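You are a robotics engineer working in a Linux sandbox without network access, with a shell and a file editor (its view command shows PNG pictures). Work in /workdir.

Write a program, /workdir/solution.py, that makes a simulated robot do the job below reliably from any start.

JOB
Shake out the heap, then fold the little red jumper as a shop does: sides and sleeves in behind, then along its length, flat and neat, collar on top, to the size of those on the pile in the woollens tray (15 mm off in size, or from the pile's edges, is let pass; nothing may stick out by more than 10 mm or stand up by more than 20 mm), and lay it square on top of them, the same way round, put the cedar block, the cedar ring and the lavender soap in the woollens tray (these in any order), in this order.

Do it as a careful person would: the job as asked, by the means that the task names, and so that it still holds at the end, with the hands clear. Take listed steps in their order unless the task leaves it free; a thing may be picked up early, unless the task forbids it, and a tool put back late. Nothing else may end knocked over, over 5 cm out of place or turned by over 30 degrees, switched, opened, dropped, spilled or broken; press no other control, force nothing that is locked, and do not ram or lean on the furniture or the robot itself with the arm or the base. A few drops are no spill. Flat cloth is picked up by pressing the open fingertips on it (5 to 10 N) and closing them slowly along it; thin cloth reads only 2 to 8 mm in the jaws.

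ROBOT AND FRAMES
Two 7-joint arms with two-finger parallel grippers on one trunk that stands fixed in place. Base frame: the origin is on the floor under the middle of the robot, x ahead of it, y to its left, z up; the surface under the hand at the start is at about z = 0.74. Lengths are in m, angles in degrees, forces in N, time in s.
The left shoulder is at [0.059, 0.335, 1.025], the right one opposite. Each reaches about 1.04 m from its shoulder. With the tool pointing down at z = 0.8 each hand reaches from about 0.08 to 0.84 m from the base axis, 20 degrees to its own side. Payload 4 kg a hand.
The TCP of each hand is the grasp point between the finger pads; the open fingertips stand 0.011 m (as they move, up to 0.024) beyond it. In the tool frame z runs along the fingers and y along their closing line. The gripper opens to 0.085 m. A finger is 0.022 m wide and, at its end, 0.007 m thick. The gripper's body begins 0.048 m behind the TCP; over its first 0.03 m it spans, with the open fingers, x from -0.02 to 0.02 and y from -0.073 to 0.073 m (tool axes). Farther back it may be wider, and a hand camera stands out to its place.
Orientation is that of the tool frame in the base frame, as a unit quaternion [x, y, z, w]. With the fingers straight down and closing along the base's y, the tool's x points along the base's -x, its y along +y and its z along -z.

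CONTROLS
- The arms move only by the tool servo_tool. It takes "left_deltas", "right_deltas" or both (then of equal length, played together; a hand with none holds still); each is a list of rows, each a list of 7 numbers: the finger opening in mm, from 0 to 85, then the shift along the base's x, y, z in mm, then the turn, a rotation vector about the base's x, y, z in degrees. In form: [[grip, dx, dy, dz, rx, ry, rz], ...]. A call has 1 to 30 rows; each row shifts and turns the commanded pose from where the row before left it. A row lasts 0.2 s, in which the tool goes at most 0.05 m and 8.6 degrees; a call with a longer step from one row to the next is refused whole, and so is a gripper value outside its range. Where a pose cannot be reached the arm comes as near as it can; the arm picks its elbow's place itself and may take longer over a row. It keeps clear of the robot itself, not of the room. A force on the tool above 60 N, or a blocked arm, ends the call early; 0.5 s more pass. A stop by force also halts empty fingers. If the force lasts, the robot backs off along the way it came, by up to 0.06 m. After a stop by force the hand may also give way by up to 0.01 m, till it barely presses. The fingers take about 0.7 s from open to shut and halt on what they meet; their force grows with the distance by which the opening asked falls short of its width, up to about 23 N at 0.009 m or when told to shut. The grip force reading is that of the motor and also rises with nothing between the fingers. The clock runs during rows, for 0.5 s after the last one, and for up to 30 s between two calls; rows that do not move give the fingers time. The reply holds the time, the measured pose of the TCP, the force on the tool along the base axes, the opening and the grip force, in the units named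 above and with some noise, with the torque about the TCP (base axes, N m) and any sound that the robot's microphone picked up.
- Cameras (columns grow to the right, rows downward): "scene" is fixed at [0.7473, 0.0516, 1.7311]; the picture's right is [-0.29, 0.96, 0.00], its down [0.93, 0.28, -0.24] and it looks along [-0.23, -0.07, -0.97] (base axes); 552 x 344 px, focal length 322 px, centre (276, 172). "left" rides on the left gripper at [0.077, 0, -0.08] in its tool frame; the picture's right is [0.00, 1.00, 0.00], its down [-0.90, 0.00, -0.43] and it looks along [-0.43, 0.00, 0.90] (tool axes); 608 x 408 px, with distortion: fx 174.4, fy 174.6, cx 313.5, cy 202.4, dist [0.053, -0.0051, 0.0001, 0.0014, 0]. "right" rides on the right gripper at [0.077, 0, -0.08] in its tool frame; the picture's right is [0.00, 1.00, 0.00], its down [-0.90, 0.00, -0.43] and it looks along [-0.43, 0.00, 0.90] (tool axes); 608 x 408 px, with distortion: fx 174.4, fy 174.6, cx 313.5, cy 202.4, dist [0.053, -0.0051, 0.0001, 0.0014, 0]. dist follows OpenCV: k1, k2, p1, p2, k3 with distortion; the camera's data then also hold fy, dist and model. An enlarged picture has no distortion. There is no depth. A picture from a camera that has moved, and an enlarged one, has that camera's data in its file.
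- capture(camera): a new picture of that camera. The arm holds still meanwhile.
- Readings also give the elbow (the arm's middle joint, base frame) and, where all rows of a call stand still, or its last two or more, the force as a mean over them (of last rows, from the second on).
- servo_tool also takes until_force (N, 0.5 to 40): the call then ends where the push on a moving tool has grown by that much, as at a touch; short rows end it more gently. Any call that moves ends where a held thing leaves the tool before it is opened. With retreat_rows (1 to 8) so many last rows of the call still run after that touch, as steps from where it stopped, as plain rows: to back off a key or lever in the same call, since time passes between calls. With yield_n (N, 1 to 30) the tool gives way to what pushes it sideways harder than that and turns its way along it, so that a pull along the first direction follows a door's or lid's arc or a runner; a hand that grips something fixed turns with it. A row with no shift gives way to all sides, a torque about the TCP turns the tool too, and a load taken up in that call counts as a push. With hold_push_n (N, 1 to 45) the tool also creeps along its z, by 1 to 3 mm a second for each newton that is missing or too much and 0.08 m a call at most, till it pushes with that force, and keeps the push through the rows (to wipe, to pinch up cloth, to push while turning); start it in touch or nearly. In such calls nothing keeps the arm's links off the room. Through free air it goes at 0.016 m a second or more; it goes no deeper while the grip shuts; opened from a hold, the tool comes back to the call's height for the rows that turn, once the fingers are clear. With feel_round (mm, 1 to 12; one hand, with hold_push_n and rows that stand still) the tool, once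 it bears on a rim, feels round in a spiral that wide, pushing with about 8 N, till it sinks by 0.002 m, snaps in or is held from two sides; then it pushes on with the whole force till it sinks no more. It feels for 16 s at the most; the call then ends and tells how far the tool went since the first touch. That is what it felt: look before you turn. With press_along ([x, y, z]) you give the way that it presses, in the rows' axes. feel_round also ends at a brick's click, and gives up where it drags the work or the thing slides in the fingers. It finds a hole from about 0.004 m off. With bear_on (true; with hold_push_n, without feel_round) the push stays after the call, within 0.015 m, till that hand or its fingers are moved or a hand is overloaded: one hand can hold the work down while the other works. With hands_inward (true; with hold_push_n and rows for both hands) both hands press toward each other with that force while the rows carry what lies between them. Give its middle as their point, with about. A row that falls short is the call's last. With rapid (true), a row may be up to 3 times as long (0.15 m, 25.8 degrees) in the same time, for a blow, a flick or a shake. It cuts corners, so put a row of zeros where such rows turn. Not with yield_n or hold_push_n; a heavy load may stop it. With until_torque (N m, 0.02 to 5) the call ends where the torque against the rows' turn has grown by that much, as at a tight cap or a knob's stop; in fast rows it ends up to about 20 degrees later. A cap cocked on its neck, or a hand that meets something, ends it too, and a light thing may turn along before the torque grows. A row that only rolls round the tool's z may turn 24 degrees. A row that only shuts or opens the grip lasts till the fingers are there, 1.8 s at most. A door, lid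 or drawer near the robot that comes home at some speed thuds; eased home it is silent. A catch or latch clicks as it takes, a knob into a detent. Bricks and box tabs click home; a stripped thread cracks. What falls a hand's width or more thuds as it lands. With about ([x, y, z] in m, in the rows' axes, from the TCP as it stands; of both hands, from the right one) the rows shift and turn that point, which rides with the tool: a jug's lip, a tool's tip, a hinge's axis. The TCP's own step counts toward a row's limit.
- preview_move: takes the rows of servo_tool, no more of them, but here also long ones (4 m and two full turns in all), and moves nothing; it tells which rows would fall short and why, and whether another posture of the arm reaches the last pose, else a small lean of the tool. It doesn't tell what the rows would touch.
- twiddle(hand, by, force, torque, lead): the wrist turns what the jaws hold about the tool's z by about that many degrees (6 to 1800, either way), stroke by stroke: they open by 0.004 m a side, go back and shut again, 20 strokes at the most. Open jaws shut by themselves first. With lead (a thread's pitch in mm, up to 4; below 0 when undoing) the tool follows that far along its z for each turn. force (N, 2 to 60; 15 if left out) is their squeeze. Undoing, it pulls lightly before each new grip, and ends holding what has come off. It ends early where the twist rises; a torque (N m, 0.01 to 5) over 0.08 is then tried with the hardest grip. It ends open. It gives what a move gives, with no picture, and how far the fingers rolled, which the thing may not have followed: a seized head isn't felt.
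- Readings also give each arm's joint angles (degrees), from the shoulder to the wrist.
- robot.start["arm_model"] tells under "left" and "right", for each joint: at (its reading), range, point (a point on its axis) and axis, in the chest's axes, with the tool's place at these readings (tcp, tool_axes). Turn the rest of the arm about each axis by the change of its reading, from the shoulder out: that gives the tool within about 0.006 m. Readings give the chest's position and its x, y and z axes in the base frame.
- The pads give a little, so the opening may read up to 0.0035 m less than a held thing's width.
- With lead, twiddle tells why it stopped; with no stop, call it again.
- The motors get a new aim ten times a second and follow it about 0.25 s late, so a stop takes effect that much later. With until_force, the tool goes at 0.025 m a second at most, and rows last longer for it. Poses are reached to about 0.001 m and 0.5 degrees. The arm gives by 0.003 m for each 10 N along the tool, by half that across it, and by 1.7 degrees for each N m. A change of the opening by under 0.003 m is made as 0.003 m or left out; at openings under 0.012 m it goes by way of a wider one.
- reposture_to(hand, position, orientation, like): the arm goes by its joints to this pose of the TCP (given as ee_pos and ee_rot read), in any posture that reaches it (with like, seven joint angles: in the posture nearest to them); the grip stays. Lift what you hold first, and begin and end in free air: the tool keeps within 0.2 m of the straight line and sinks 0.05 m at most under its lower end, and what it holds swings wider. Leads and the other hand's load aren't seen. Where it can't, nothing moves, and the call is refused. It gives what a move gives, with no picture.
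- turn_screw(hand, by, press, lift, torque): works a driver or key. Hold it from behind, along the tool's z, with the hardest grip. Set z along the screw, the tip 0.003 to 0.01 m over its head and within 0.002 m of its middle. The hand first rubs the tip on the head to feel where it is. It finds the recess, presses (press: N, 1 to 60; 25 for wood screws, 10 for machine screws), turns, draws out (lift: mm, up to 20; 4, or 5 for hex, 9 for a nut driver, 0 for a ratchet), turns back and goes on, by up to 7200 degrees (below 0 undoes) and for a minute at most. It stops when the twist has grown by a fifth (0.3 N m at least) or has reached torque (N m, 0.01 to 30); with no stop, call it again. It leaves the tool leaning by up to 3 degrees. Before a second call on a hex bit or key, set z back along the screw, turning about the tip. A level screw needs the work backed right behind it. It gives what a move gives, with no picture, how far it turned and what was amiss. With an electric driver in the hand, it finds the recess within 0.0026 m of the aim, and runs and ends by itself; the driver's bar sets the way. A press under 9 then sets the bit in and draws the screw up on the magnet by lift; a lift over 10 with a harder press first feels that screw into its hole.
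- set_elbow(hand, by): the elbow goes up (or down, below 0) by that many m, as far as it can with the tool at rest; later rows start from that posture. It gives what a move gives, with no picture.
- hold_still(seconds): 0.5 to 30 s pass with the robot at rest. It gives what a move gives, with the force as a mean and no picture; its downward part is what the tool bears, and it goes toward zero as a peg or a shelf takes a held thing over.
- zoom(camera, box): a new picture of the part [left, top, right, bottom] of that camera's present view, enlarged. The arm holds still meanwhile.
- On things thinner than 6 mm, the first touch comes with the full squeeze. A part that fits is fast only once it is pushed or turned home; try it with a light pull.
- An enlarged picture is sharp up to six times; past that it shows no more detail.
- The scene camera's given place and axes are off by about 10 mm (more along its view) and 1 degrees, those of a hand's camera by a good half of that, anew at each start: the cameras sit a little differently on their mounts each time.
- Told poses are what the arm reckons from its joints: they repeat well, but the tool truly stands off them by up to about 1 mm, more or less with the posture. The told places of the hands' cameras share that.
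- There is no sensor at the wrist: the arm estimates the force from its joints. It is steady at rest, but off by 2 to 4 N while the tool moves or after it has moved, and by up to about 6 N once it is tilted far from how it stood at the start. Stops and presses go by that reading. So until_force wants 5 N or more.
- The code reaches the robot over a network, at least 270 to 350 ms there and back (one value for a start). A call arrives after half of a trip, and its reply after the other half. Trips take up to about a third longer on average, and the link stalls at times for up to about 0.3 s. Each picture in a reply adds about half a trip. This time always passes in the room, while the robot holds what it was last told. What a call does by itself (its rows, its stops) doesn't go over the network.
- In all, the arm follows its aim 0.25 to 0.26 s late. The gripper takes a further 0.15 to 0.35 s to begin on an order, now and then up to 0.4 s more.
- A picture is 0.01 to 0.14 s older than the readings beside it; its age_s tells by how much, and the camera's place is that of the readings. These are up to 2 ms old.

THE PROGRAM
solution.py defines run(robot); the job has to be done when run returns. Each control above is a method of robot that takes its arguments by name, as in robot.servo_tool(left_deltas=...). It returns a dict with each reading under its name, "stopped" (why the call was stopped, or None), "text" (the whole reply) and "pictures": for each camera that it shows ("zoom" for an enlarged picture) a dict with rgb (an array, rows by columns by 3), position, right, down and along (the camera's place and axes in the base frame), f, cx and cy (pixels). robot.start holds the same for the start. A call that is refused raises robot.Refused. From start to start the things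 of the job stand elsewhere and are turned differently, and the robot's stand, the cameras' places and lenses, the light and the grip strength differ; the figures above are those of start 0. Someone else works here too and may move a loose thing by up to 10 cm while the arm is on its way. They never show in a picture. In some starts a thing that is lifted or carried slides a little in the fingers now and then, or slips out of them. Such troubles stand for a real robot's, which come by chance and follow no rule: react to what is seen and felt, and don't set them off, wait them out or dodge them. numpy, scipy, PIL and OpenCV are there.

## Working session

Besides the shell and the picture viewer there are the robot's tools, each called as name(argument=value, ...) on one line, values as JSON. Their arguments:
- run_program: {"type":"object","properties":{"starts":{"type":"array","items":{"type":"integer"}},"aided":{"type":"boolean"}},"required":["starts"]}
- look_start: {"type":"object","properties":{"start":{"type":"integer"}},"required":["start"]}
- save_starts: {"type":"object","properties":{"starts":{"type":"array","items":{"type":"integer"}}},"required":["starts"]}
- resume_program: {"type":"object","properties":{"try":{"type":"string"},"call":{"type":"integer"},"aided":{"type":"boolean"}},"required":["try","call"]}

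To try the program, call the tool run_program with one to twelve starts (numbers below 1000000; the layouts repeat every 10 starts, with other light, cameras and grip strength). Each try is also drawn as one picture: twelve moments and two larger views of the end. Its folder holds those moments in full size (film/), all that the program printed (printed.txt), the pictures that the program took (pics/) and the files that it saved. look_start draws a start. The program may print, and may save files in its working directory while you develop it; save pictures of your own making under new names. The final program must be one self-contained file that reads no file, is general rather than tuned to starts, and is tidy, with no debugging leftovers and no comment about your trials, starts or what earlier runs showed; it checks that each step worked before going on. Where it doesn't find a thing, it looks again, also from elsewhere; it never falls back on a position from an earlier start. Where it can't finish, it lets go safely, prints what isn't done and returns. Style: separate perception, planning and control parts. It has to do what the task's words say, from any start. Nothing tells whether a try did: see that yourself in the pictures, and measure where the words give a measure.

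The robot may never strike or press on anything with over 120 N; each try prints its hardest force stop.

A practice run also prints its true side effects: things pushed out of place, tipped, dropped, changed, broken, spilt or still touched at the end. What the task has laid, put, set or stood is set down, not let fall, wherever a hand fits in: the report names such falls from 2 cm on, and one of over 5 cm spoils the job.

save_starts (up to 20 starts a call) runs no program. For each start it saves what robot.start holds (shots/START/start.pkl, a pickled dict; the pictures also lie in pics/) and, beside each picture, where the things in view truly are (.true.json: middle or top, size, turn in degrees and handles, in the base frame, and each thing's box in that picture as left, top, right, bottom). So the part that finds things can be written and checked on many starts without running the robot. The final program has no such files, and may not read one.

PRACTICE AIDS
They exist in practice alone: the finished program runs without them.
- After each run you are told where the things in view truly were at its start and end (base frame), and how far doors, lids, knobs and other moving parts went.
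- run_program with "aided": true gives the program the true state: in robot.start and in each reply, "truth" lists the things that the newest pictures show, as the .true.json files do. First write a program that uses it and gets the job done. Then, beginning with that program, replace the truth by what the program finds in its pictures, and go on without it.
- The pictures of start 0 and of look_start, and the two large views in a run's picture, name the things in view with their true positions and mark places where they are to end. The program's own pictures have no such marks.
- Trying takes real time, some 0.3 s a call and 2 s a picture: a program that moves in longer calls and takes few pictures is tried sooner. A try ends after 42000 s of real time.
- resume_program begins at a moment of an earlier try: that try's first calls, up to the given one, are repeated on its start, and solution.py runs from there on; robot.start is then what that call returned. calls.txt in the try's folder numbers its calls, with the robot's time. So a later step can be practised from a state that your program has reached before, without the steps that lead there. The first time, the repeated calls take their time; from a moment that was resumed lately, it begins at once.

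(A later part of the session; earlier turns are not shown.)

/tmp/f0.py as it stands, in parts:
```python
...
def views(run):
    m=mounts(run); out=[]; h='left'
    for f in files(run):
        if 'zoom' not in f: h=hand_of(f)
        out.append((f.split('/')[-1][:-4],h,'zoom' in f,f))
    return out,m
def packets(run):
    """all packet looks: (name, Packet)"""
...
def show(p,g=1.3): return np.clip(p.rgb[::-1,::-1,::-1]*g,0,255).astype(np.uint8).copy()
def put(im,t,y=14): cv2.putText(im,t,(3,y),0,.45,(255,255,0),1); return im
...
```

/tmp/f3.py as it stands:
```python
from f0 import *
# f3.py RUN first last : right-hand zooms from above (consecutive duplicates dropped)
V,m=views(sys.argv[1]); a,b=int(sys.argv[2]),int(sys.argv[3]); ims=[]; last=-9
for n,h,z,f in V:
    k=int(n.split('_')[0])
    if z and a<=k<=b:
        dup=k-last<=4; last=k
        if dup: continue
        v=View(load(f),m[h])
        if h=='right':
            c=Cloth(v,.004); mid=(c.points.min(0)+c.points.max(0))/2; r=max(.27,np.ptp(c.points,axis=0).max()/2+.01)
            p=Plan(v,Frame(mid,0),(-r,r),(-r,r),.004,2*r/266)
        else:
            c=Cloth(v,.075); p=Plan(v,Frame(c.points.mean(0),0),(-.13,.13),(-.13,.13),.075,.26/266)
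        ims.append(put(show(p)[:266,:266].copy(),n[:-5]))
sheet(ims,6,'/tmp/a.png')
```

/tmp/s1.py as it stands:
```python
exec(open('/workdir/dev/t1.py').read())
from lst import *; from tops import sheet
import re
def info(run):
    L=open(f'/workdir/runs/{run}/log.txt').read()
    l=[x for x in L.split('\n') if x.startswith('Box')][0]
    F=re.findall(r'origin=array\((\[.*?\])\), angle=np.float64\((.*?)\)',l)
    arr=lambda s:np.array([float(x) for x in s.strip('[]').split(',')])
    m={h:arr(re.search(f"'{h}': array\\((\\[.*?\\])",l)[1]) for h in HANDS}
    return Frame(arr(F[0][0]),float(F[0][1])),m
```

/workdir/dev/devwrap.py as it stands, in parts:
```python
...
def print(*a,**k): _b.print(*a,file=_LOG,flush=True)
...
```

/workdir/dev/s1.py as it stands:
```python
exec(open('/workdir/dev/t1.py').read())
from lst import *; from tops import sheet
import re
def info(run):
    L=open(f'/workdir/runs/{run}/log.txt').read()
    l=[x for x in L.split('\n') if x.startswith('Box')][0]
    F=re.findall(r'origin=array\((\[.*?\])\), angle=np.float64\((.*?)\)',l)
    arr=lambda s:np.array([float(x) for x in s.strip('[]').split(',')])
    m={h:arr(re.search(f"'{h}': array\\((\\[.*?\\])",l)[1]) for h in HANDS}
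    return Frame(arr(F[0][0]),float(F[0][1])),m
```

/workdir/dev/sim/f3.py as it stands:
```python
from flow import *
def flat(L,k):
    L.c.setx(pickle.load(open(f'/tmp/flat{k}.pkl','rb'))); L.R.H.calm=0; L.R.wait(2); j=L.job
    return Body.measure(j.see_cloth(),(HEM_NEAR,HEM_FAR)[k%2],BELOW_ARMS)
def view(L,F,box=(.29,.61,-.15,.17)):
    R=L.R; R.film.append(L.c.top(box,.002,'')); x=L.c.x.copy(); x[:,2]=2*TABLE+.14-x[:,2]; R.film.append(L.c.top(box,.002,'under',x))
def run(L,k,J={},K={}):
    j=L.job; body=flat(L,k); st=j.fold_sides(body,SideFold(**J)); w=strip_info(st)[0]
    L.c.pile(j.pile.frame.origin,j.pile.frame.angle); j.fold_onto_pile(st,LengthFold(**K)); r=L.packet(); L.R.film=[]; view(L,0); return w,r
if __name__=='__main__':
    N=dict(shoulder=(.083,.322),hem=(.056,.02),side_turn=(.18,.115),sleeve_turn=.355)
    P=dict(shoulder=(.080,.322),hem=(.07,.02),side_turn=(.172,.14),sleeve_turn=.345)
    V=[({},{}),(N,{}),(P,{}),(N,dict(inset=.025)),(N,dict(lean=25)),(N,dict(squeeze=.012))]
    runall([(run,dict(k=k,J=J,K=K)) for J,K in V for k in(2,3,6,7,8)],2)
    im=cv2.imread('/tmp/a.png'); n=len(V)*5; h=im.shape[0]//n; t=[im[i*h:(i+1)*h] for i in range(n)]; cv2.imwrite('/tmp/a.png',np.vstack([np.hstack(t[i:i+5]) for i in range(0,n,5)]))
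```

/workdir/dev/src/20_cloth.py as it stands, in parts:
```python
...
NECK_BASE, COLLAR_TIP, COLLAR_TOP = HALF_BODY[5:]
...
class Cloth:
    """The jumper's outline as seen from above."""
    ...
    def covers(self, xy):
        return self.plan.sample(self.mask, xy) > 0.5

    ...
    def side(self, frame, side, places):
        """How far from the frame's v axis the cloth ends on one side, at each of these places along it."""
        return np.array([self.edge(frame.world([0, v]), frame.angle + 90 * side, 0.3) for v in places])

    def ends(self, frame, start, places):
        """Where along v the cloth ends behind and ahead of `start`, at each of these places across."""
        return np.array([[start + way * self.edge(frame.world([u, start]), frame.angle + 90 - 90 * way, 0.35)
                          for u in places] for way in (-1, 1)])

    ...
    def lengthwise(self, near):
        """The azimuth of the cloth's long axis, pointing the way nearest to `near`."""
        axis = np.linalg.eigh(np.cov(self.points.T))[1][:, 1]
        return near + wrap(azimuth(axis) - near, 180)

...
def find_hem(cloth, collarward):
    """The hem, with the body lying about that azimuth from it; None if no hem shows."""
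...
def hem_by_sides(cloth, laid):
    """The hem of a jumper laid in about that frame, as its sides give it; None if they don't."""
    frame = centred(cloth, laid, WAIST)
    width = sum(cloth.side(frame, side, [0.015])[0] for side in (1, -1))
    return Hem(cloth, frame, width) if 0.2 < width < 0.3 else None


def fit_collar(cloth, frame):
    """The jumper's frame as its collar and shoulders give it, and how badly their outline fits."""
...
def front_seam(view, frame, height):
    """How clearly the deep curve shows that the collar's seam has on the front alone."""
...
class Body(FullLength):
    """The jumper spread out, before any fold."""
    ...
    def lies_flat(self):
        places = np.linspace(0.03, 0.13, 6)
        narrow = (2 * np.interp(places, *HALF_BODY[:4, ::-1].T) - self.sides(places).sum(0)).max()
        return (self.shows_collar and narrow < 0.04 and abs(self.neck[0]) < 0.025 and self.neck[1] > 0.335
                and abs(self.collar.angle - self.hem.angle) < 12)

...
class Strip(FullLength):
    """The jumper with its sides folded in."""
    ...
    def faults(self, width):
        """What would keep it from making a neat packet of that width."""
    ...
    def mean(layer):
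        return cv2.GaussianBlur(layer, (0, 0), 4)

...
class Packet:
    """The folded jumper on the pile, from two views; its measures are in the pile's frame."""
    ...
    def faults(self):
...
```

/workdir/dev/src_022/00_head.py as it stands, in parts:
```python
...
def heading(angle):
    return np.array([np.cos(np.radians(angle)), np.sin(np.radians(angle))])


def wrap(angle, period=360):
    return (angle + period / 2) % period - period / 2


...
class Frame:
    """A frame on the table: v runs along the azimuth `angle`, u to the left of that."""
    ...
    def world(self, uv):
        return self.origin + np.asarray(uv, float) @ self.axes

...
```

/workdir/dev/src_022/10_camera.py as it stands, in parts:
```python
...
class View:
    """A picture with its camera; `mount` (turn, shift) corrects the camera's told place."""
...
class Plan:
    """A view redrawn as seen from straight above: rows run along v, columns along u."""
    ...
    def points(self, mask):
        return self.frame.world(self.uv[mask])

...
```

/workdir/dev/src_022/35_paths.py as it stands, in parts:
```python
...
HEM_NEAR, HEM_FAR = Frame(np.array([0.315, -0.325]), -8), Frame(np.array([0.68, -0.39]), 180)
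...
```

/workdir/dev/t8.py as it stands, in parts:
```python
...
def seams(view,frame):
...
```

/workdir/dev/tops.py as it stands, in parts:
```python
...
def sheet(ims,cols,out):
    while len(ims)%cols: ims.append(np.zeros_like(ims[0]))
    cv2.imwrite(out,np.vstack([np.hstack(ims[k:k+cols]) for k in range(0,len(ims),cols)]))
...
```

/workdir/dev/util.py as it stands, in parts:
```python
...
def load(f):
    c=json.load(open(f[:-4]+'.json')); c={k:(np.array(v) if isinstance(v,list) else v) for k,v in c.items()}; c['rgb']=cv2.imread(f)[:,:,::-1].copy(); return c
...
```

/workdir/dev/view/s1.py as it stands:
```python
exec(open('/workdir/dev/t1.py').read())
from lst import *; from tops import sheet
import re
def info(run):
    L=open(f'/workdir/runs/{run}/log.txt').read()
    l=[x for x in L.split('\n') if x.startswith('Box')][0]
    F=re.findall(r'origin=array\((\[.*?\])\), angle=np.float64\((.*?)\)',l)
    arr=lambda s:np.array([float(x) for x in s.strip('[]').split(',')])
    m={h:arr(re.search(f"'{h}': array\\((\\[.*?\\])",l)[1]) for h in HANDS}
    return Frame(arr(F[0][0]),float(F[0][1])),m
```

View /tmp/a.png

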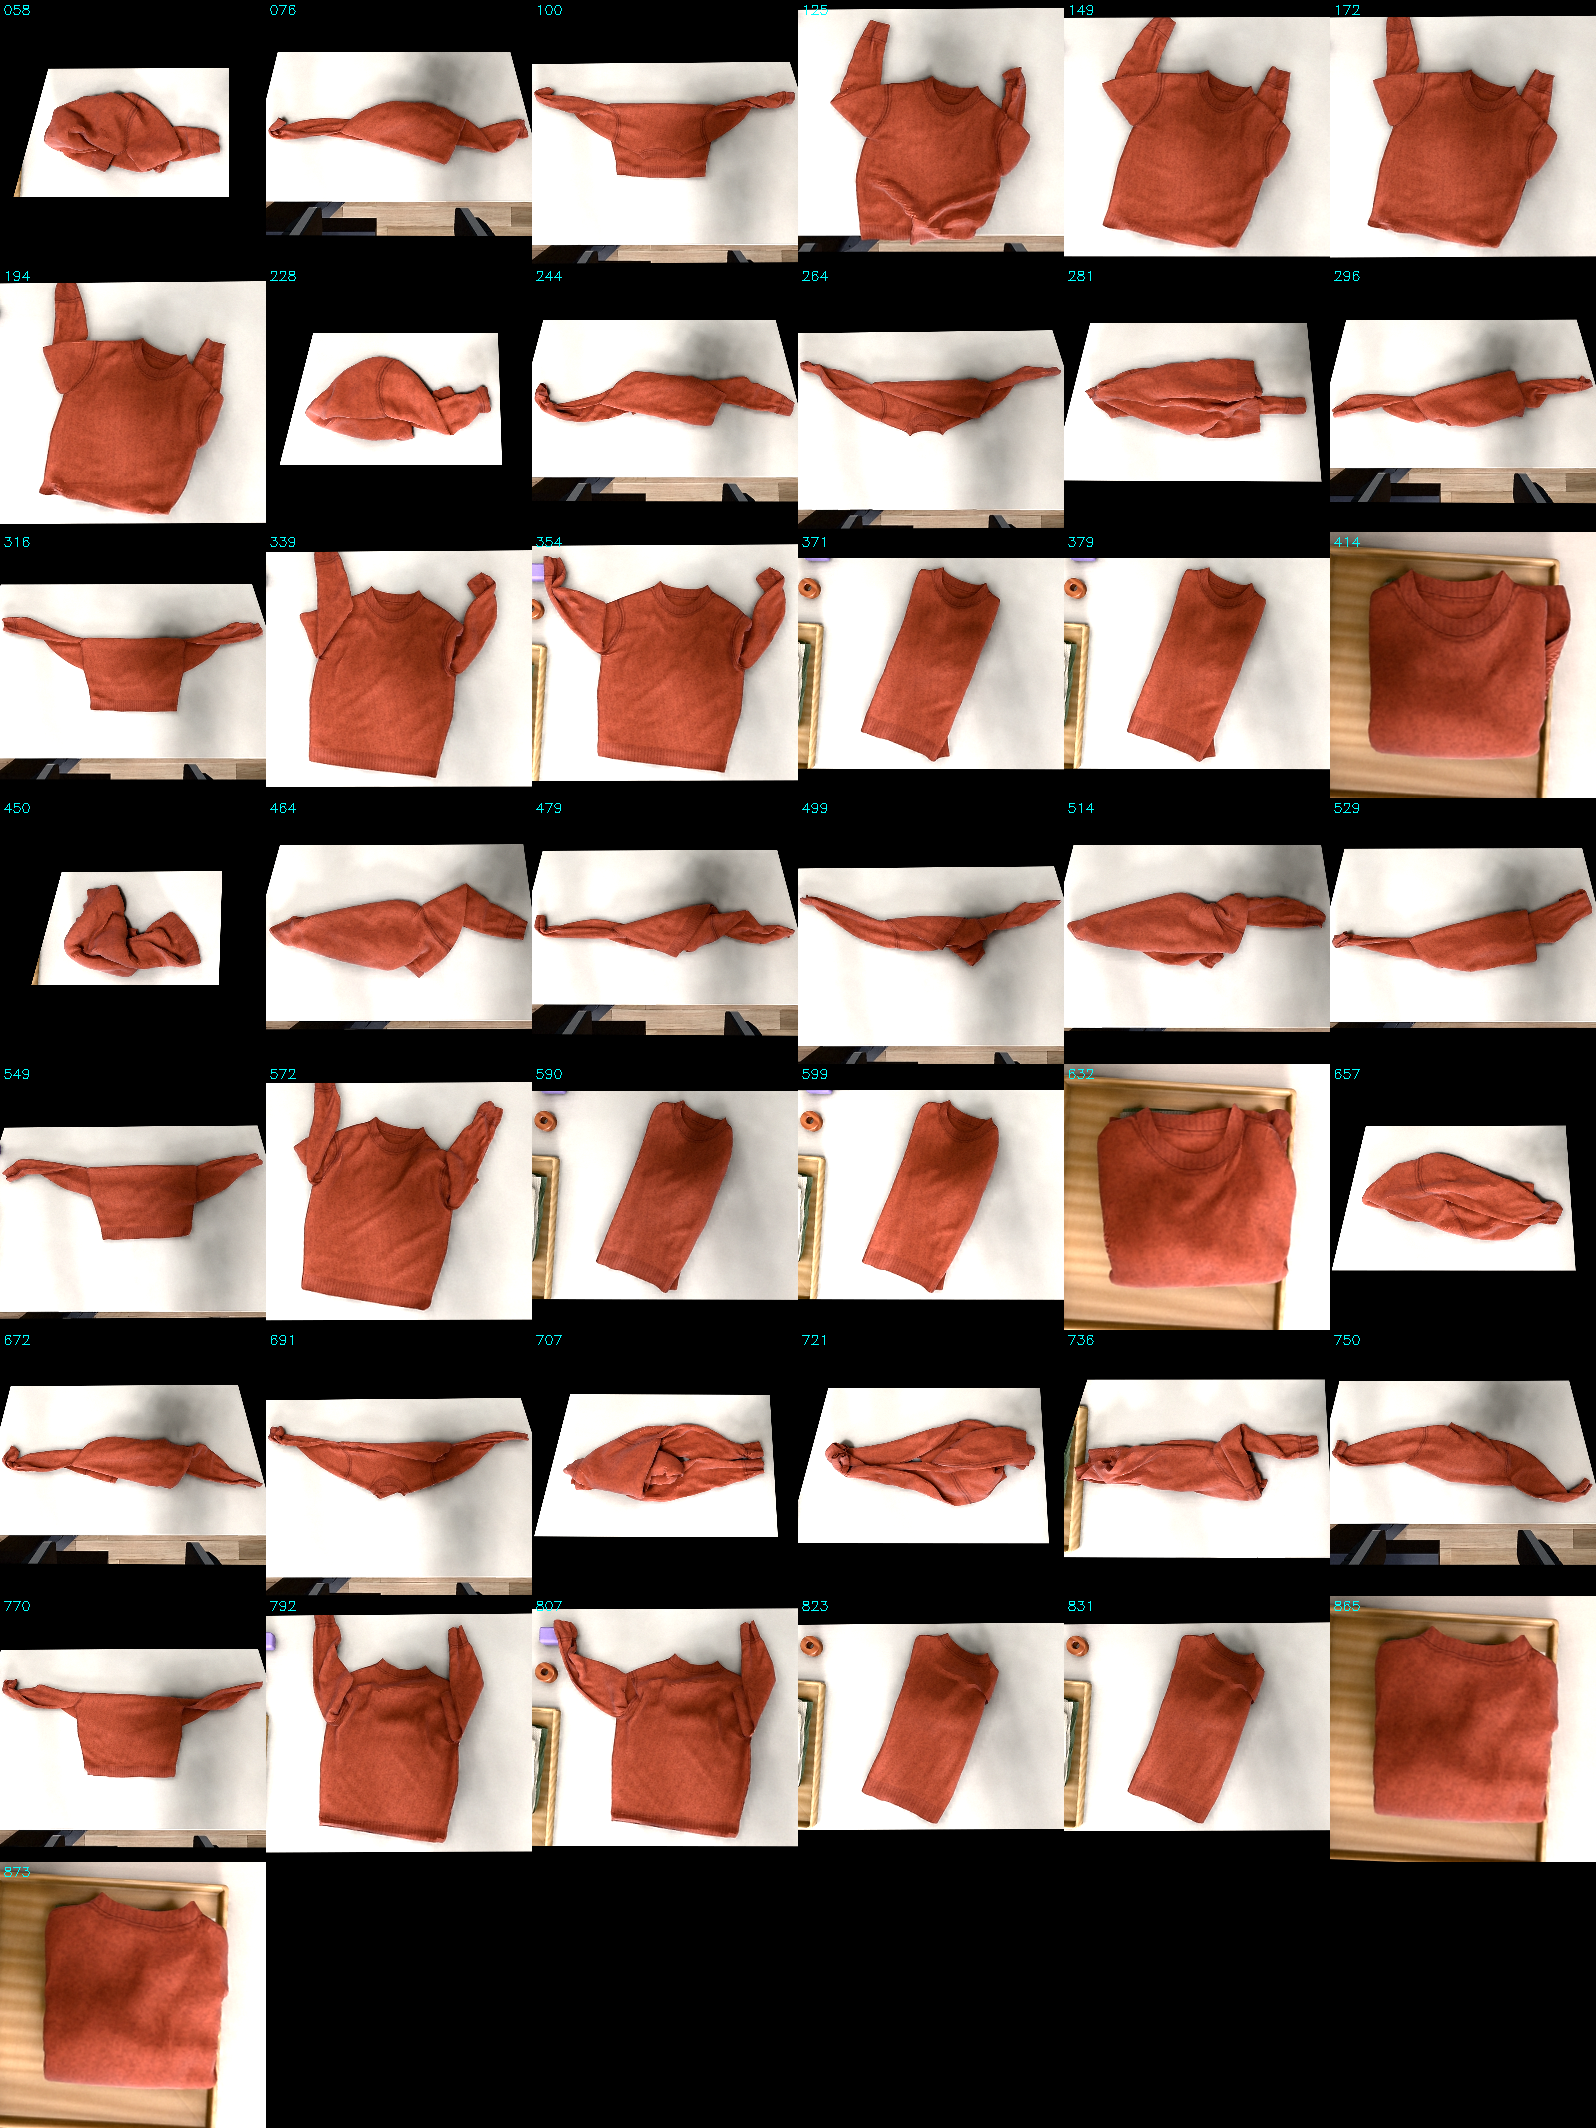

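```bash
cat > /tmp/f4.py <<'E'
from f0 import *
out=[]
for k in sys.argv[1:]:
    run=f'024_start{k}'; V,m=views(run); last=-9
    for n,h,z,f in V:
        if not z or h!='right': continue
        i=int(n.split('_')[0]); dup=i-last<=4; last=i
        if dup: continue
        v=View(load(f),m[h]); c=Cloth(v,.004)
        if np.ptp(c.points[:,0])<.3 or np.ptp(c.points[:,1])>.68: continue
        best=None
        if c.area<.072:
            for a in (-22,60):
                if abs(wrap(c.lengthwise(a)-a))<25: best=('S',Strip(Cloth(v,.01),a))
        else:
            R=[]
            for g in (HEM_NEAR,HEM_FAR):
                hem=find_hem(c,g.angle) or hem_by_sides(c,g)
                if hem:
                    b=Body(hem); R.append((fit_collar(c,b.hem)[1],b))
            if R: best=('B',min(R,key=lambda r:r[0])[1])
        if best:
            t,b=best; out.append(dict(k=k,n=n,f=f,m=m[h],t=t,collar=(b.collar.origin,b.collar.angle),hem=(b.hem.origin,b.hem.angle),h=b.cloth.plan.height,seam=front_seam(v,b.collar,b.cloth.plan.height),shows=b.shows_collar,neck=b.neck,ok=b.lies_flat() if t=='B' else b.faults(.179)))
pickle.dump(out,open(f'/tmp/fb_{sys.argv[1]}.pkl','wb'))
E
cat > /tmp/f5.py <<'E'
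from f0 import *
D=sum((pickle.load(open(f,'rb')) for f in sorted(glob.glob('/tmp/fb_*.pkl'))),[]); ims=[]
for i,d in enumerate(D):
    v=View(load(d['f']),d['m']); p=Plan(v,Frame(*d['collar']),(-.1,.1),(.24,.39),d['h'])
    im=show(p,1); im=np.clip(im*(170/np.percentile(im[...,2][60:],60)),0,255).astype(np.uint8)
    ims.append(put(put(im[:150,:200].copy(),f"{i} {d['k']} {d['n'][:3]}{d['t']}"),f"{d['seam']:.3f} {int(d['shows'])} {int(d['ok']) if d['t']=='B' else len(d['ok'])}",145))
sheet(ims,8,'/tmp/a.png')
E
cd /tmp; export OMP_NUM_THREADS=1; python3 f4.py 212 213 214 215 216 217 & python3 f4.py 218 219 220 221 222 223; wait; python3 f5.py
```

```text
(no output)
```

View /tmp/a.png

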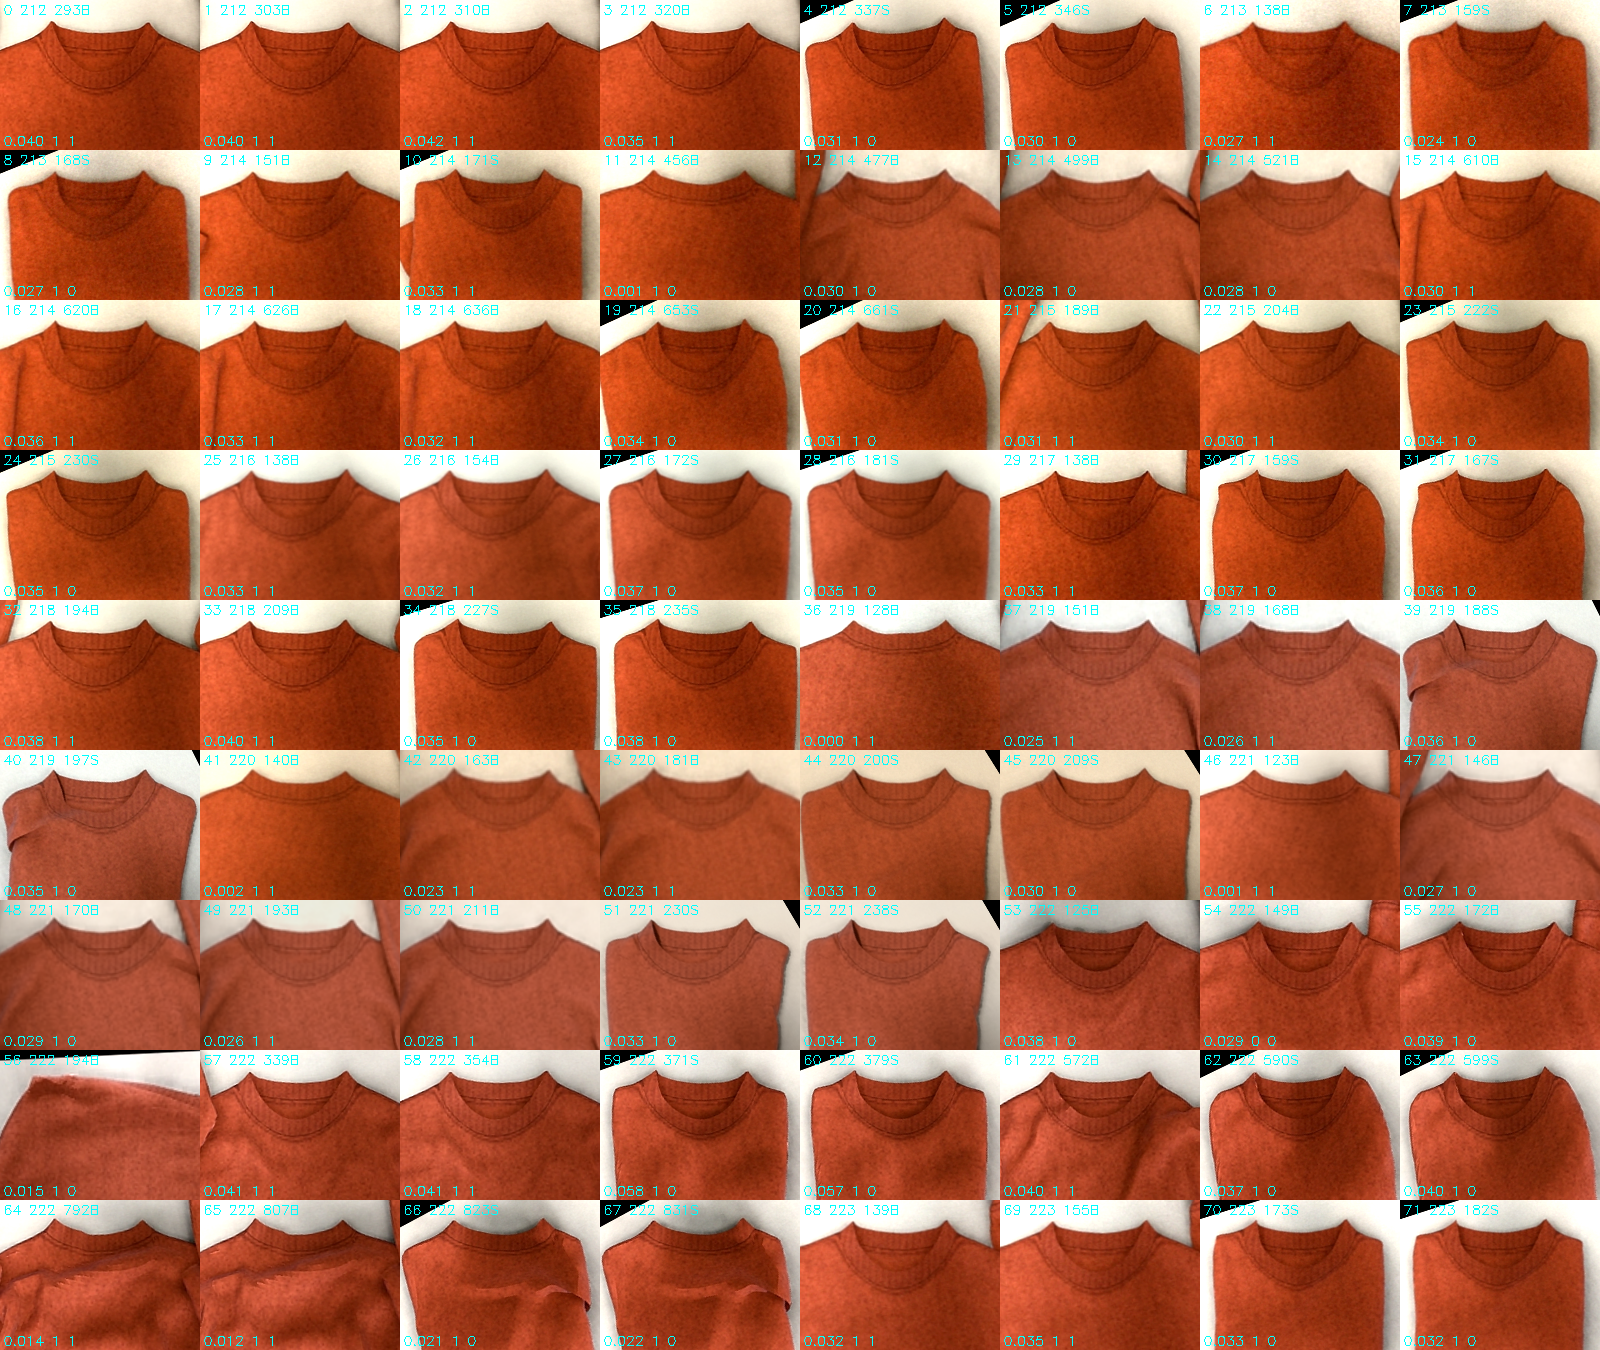

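```bash
cat > /tmp/f6.py <<'E'
from f0 import *
D=sum((pickle.load(open(f,'rb')) for f in sorted(glob.glob('/tmp/fb_*.pkl'))),[])
BACK={11,36,41,46,56,64,65,66,67}; rng=np.random.default_rng(0)
pos=[];neg=[];wr=[]
mk=lambda v,fr,h:Plan(v,fr,(-0.09,0.09),(0.24,0.39),h)
for i,d in enumerate(D):
    v=View(load(d['f']),d['m']); fr=Frame(*d['collar']); (neg if i in BACK else pos).append(mk(v,fr,d['h']))
for k in range(212,224):
    for n,vs,pile in packets(f'024_start{k}')[-2:]:
        c=Cloth(vs[0],Packet.HEIGHT); f=pile.frame
        left,right=(np.median(c.side(f,s,np.linspace(-.06,.05,12))) for s in(1,-1)); fold,far=c.ends(f,0,np.linspace(-.06,.06,25)+(left-right)/2)
        col=Frame(f.world([(left-right)/2,np.percentile(far,90)+.003-COLLAR_TIP[1]-.005]),f.angle)
        (neg if k==222 else pos).append(mk(vs[0],col,Packet.HEIGHT))
for k in (212,214,215,218,221,222):
    V,m=views(f'024_start{k}'); used={d['f'] for d in D}
    Z=[(h,f) for n,h,z,f in V if z and h=='right' and f not in used][::3]
    for h,f in Z:
        v=View(load(f),m[h]); c=Cloth(v,.01)
        if np.ptp(c.points[:,0])>.3: continue
        got=0
        for _ in range(60):
            a=rng.uniform(0,360); p=c.points[rng.integers(len(c.points))]; fr=Frame(p-.315*heading(a),a)
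            if c.covers(fr.world([[u,vv] for u in(-.07,0,.07) for vv in(.28,.31,.345)])).all():
                wr.append(mk(v,fr,.01)); got+=1
                if got==3: break
pickle.dump([[(p.rgb[...,0],p.corner) for p in g] for g in (pos,neg,wr)],open('/tmp/seams.pkl','wb')); print(len(pos),len(neg),len(wr))
E
cat > /tmp/f7.py <<'E'
import pickle,numpy as np,cv2,itertools
from scipy import ndimage
np.set_printoptions(precision=3,suppress=True,linewidth=200)
pos,neg,wr=pickle.load(open('/tmp/seams.pkl','rb'))
def score(r,corner,arc,pct,s1,s2,sh,blur=0):
    if blur: r=cv2.GaussianBlur(r,(0,0),blur)
    light=np.log(r+4)
    lines=np.clip(cv2.GaussianBlur(light,(0,0),s2)-cv2.GaussianBlur(light,(0,0),s1),-.1,.1)
    turns=np.radians(np.linspace(-arc,arc,31))
    shift,dip,radius=(x.reshape(-1,1) for x in np.meshgrid(np.arange(-sh,sh+.001,.002),np.arange(.028,.066,.001),np.arange(.04,.071,.005)))
    u=shift+.058*np.sin(turns); v=.352-dip+radius*(1-np.cos(turns))
    x=ndimage.map_coordinates(lines,[(v-corner[1])/.001,(u-corner[0])/.001],order=1)
    return np.percentile(x,pct,axis=1).max()
for a in [(42,25,1.3,4,.016),(55,25,1.3,4,.016),(62,25,1.3,4,.016),(42,15,1.3,4,.016),(55,15,1.3,4,.016),(55,25,1.,2.5,.016),(42,25,1.,2.5,.016),(55,20,1.3,3,.01),(55,10,1.3,4,.016)]:
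    P=np.array([score(*p,*a) for p in pos]);Pb=np.array([score(*p,*a,blur=1.2) for p in pos]);N=np.array([score(*p,*a) for p in neg]);W=np.array([score(*p,*a) for p in wr])
    print(a,'pos',np.percentile(P,[0,5,50]),'blur',np.percentile(Pb,[0,5]),'neg',np.sort(N)[-5:],'wr',np.percentile(W,[50,75,90]),'frac wr>',np.mean(W>Pb.min()).round(2),flush=True)
E
cd /tmp; export OMP_NUM_THREADS=1; python3 f6.py; python3 f7.py
```

```text
85 11 85
(42, 25, 1.3, 4, 0.016) pos [0.019 0.025 0.034] blur [0.016 0.021] neg [0.012 0.014 0.015 0.021 0.022] wr [0.002 0.005 0.011] frac wr> 0.06
(55, 25, 1.3, 4, 0.016) pos [0.012 0.024 0.032] blur [0.016 0.021] neg [0.006 0.007 0.008 0.014 0.015] wr [0.001 0.004 0.008] frac wr> 0.05
(62, 25, 1.3, 4, 0.016) pos [0.014 0.023 0.03 ] blur [0.015 0.02 ] neg [0.008 0.008 0.008 0.01  0.014] wr [0.001 0.003 0.007] frac wr> 0.04
(42, 15, 1.3, 4, 0.016) pos [0.009 0.021 0.028] blur [0.007 0.017] neg [0.002 0.005 0.009 0.016 0.017] wr [-0.003 -0.     0.005] frac wr> 0.07
(55, 15, 1.3, 4, 0.016) pos [0.004 0.02  0.026] blur [0.006 0.017] neg [0.    0.003 0.003 0.005 0.006] wr [-0.003 -0.002  0.002] frac wr> 0.04
(55, 25, 1.0, 2.5, 0.016) pos [0.008 0.013 0.021] blur [0.006 0.011] neg [0.003 0.006 0.009 0.009 0.01 ] wr [0.001 0.002 0.003] frac wr> 0.06
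(42, 25, 1.0, 2.5, 0.016) pos [0.01  0.015 0.024] blur [0.009 0.012] neg [0.006 0.014 0.015 0.018 0.02 ] wr [0.001 0.003 0.004] frac wr> 0.07
(55, 20, 1.3, 3, 0.01) pos [0.003 0.014 0.02 ] blur [0.006 0.012] neg [0.003 0.003 0.004 0.008 0.008] wr [-0.001  0.     0.002] frac wr> 0.02
(55, 10, 1.3, 4, 0.016) pos [0.001 0.018 0.024] blur [-0.     0.015] neg [-0.003  0.     0.001  0.003  0.004] wr [-0.006 -0.003 -0.001] frac wr> 0.07
```

```bash
cd /tmp; OMP_NUM_THREADS=1 python3 f3.py 024_start214 28 700; cp a.png b.png;  OMP_NUM_THREADS=1 python3 f3.py 024_start212 28 400
```

```text
(no output)
```

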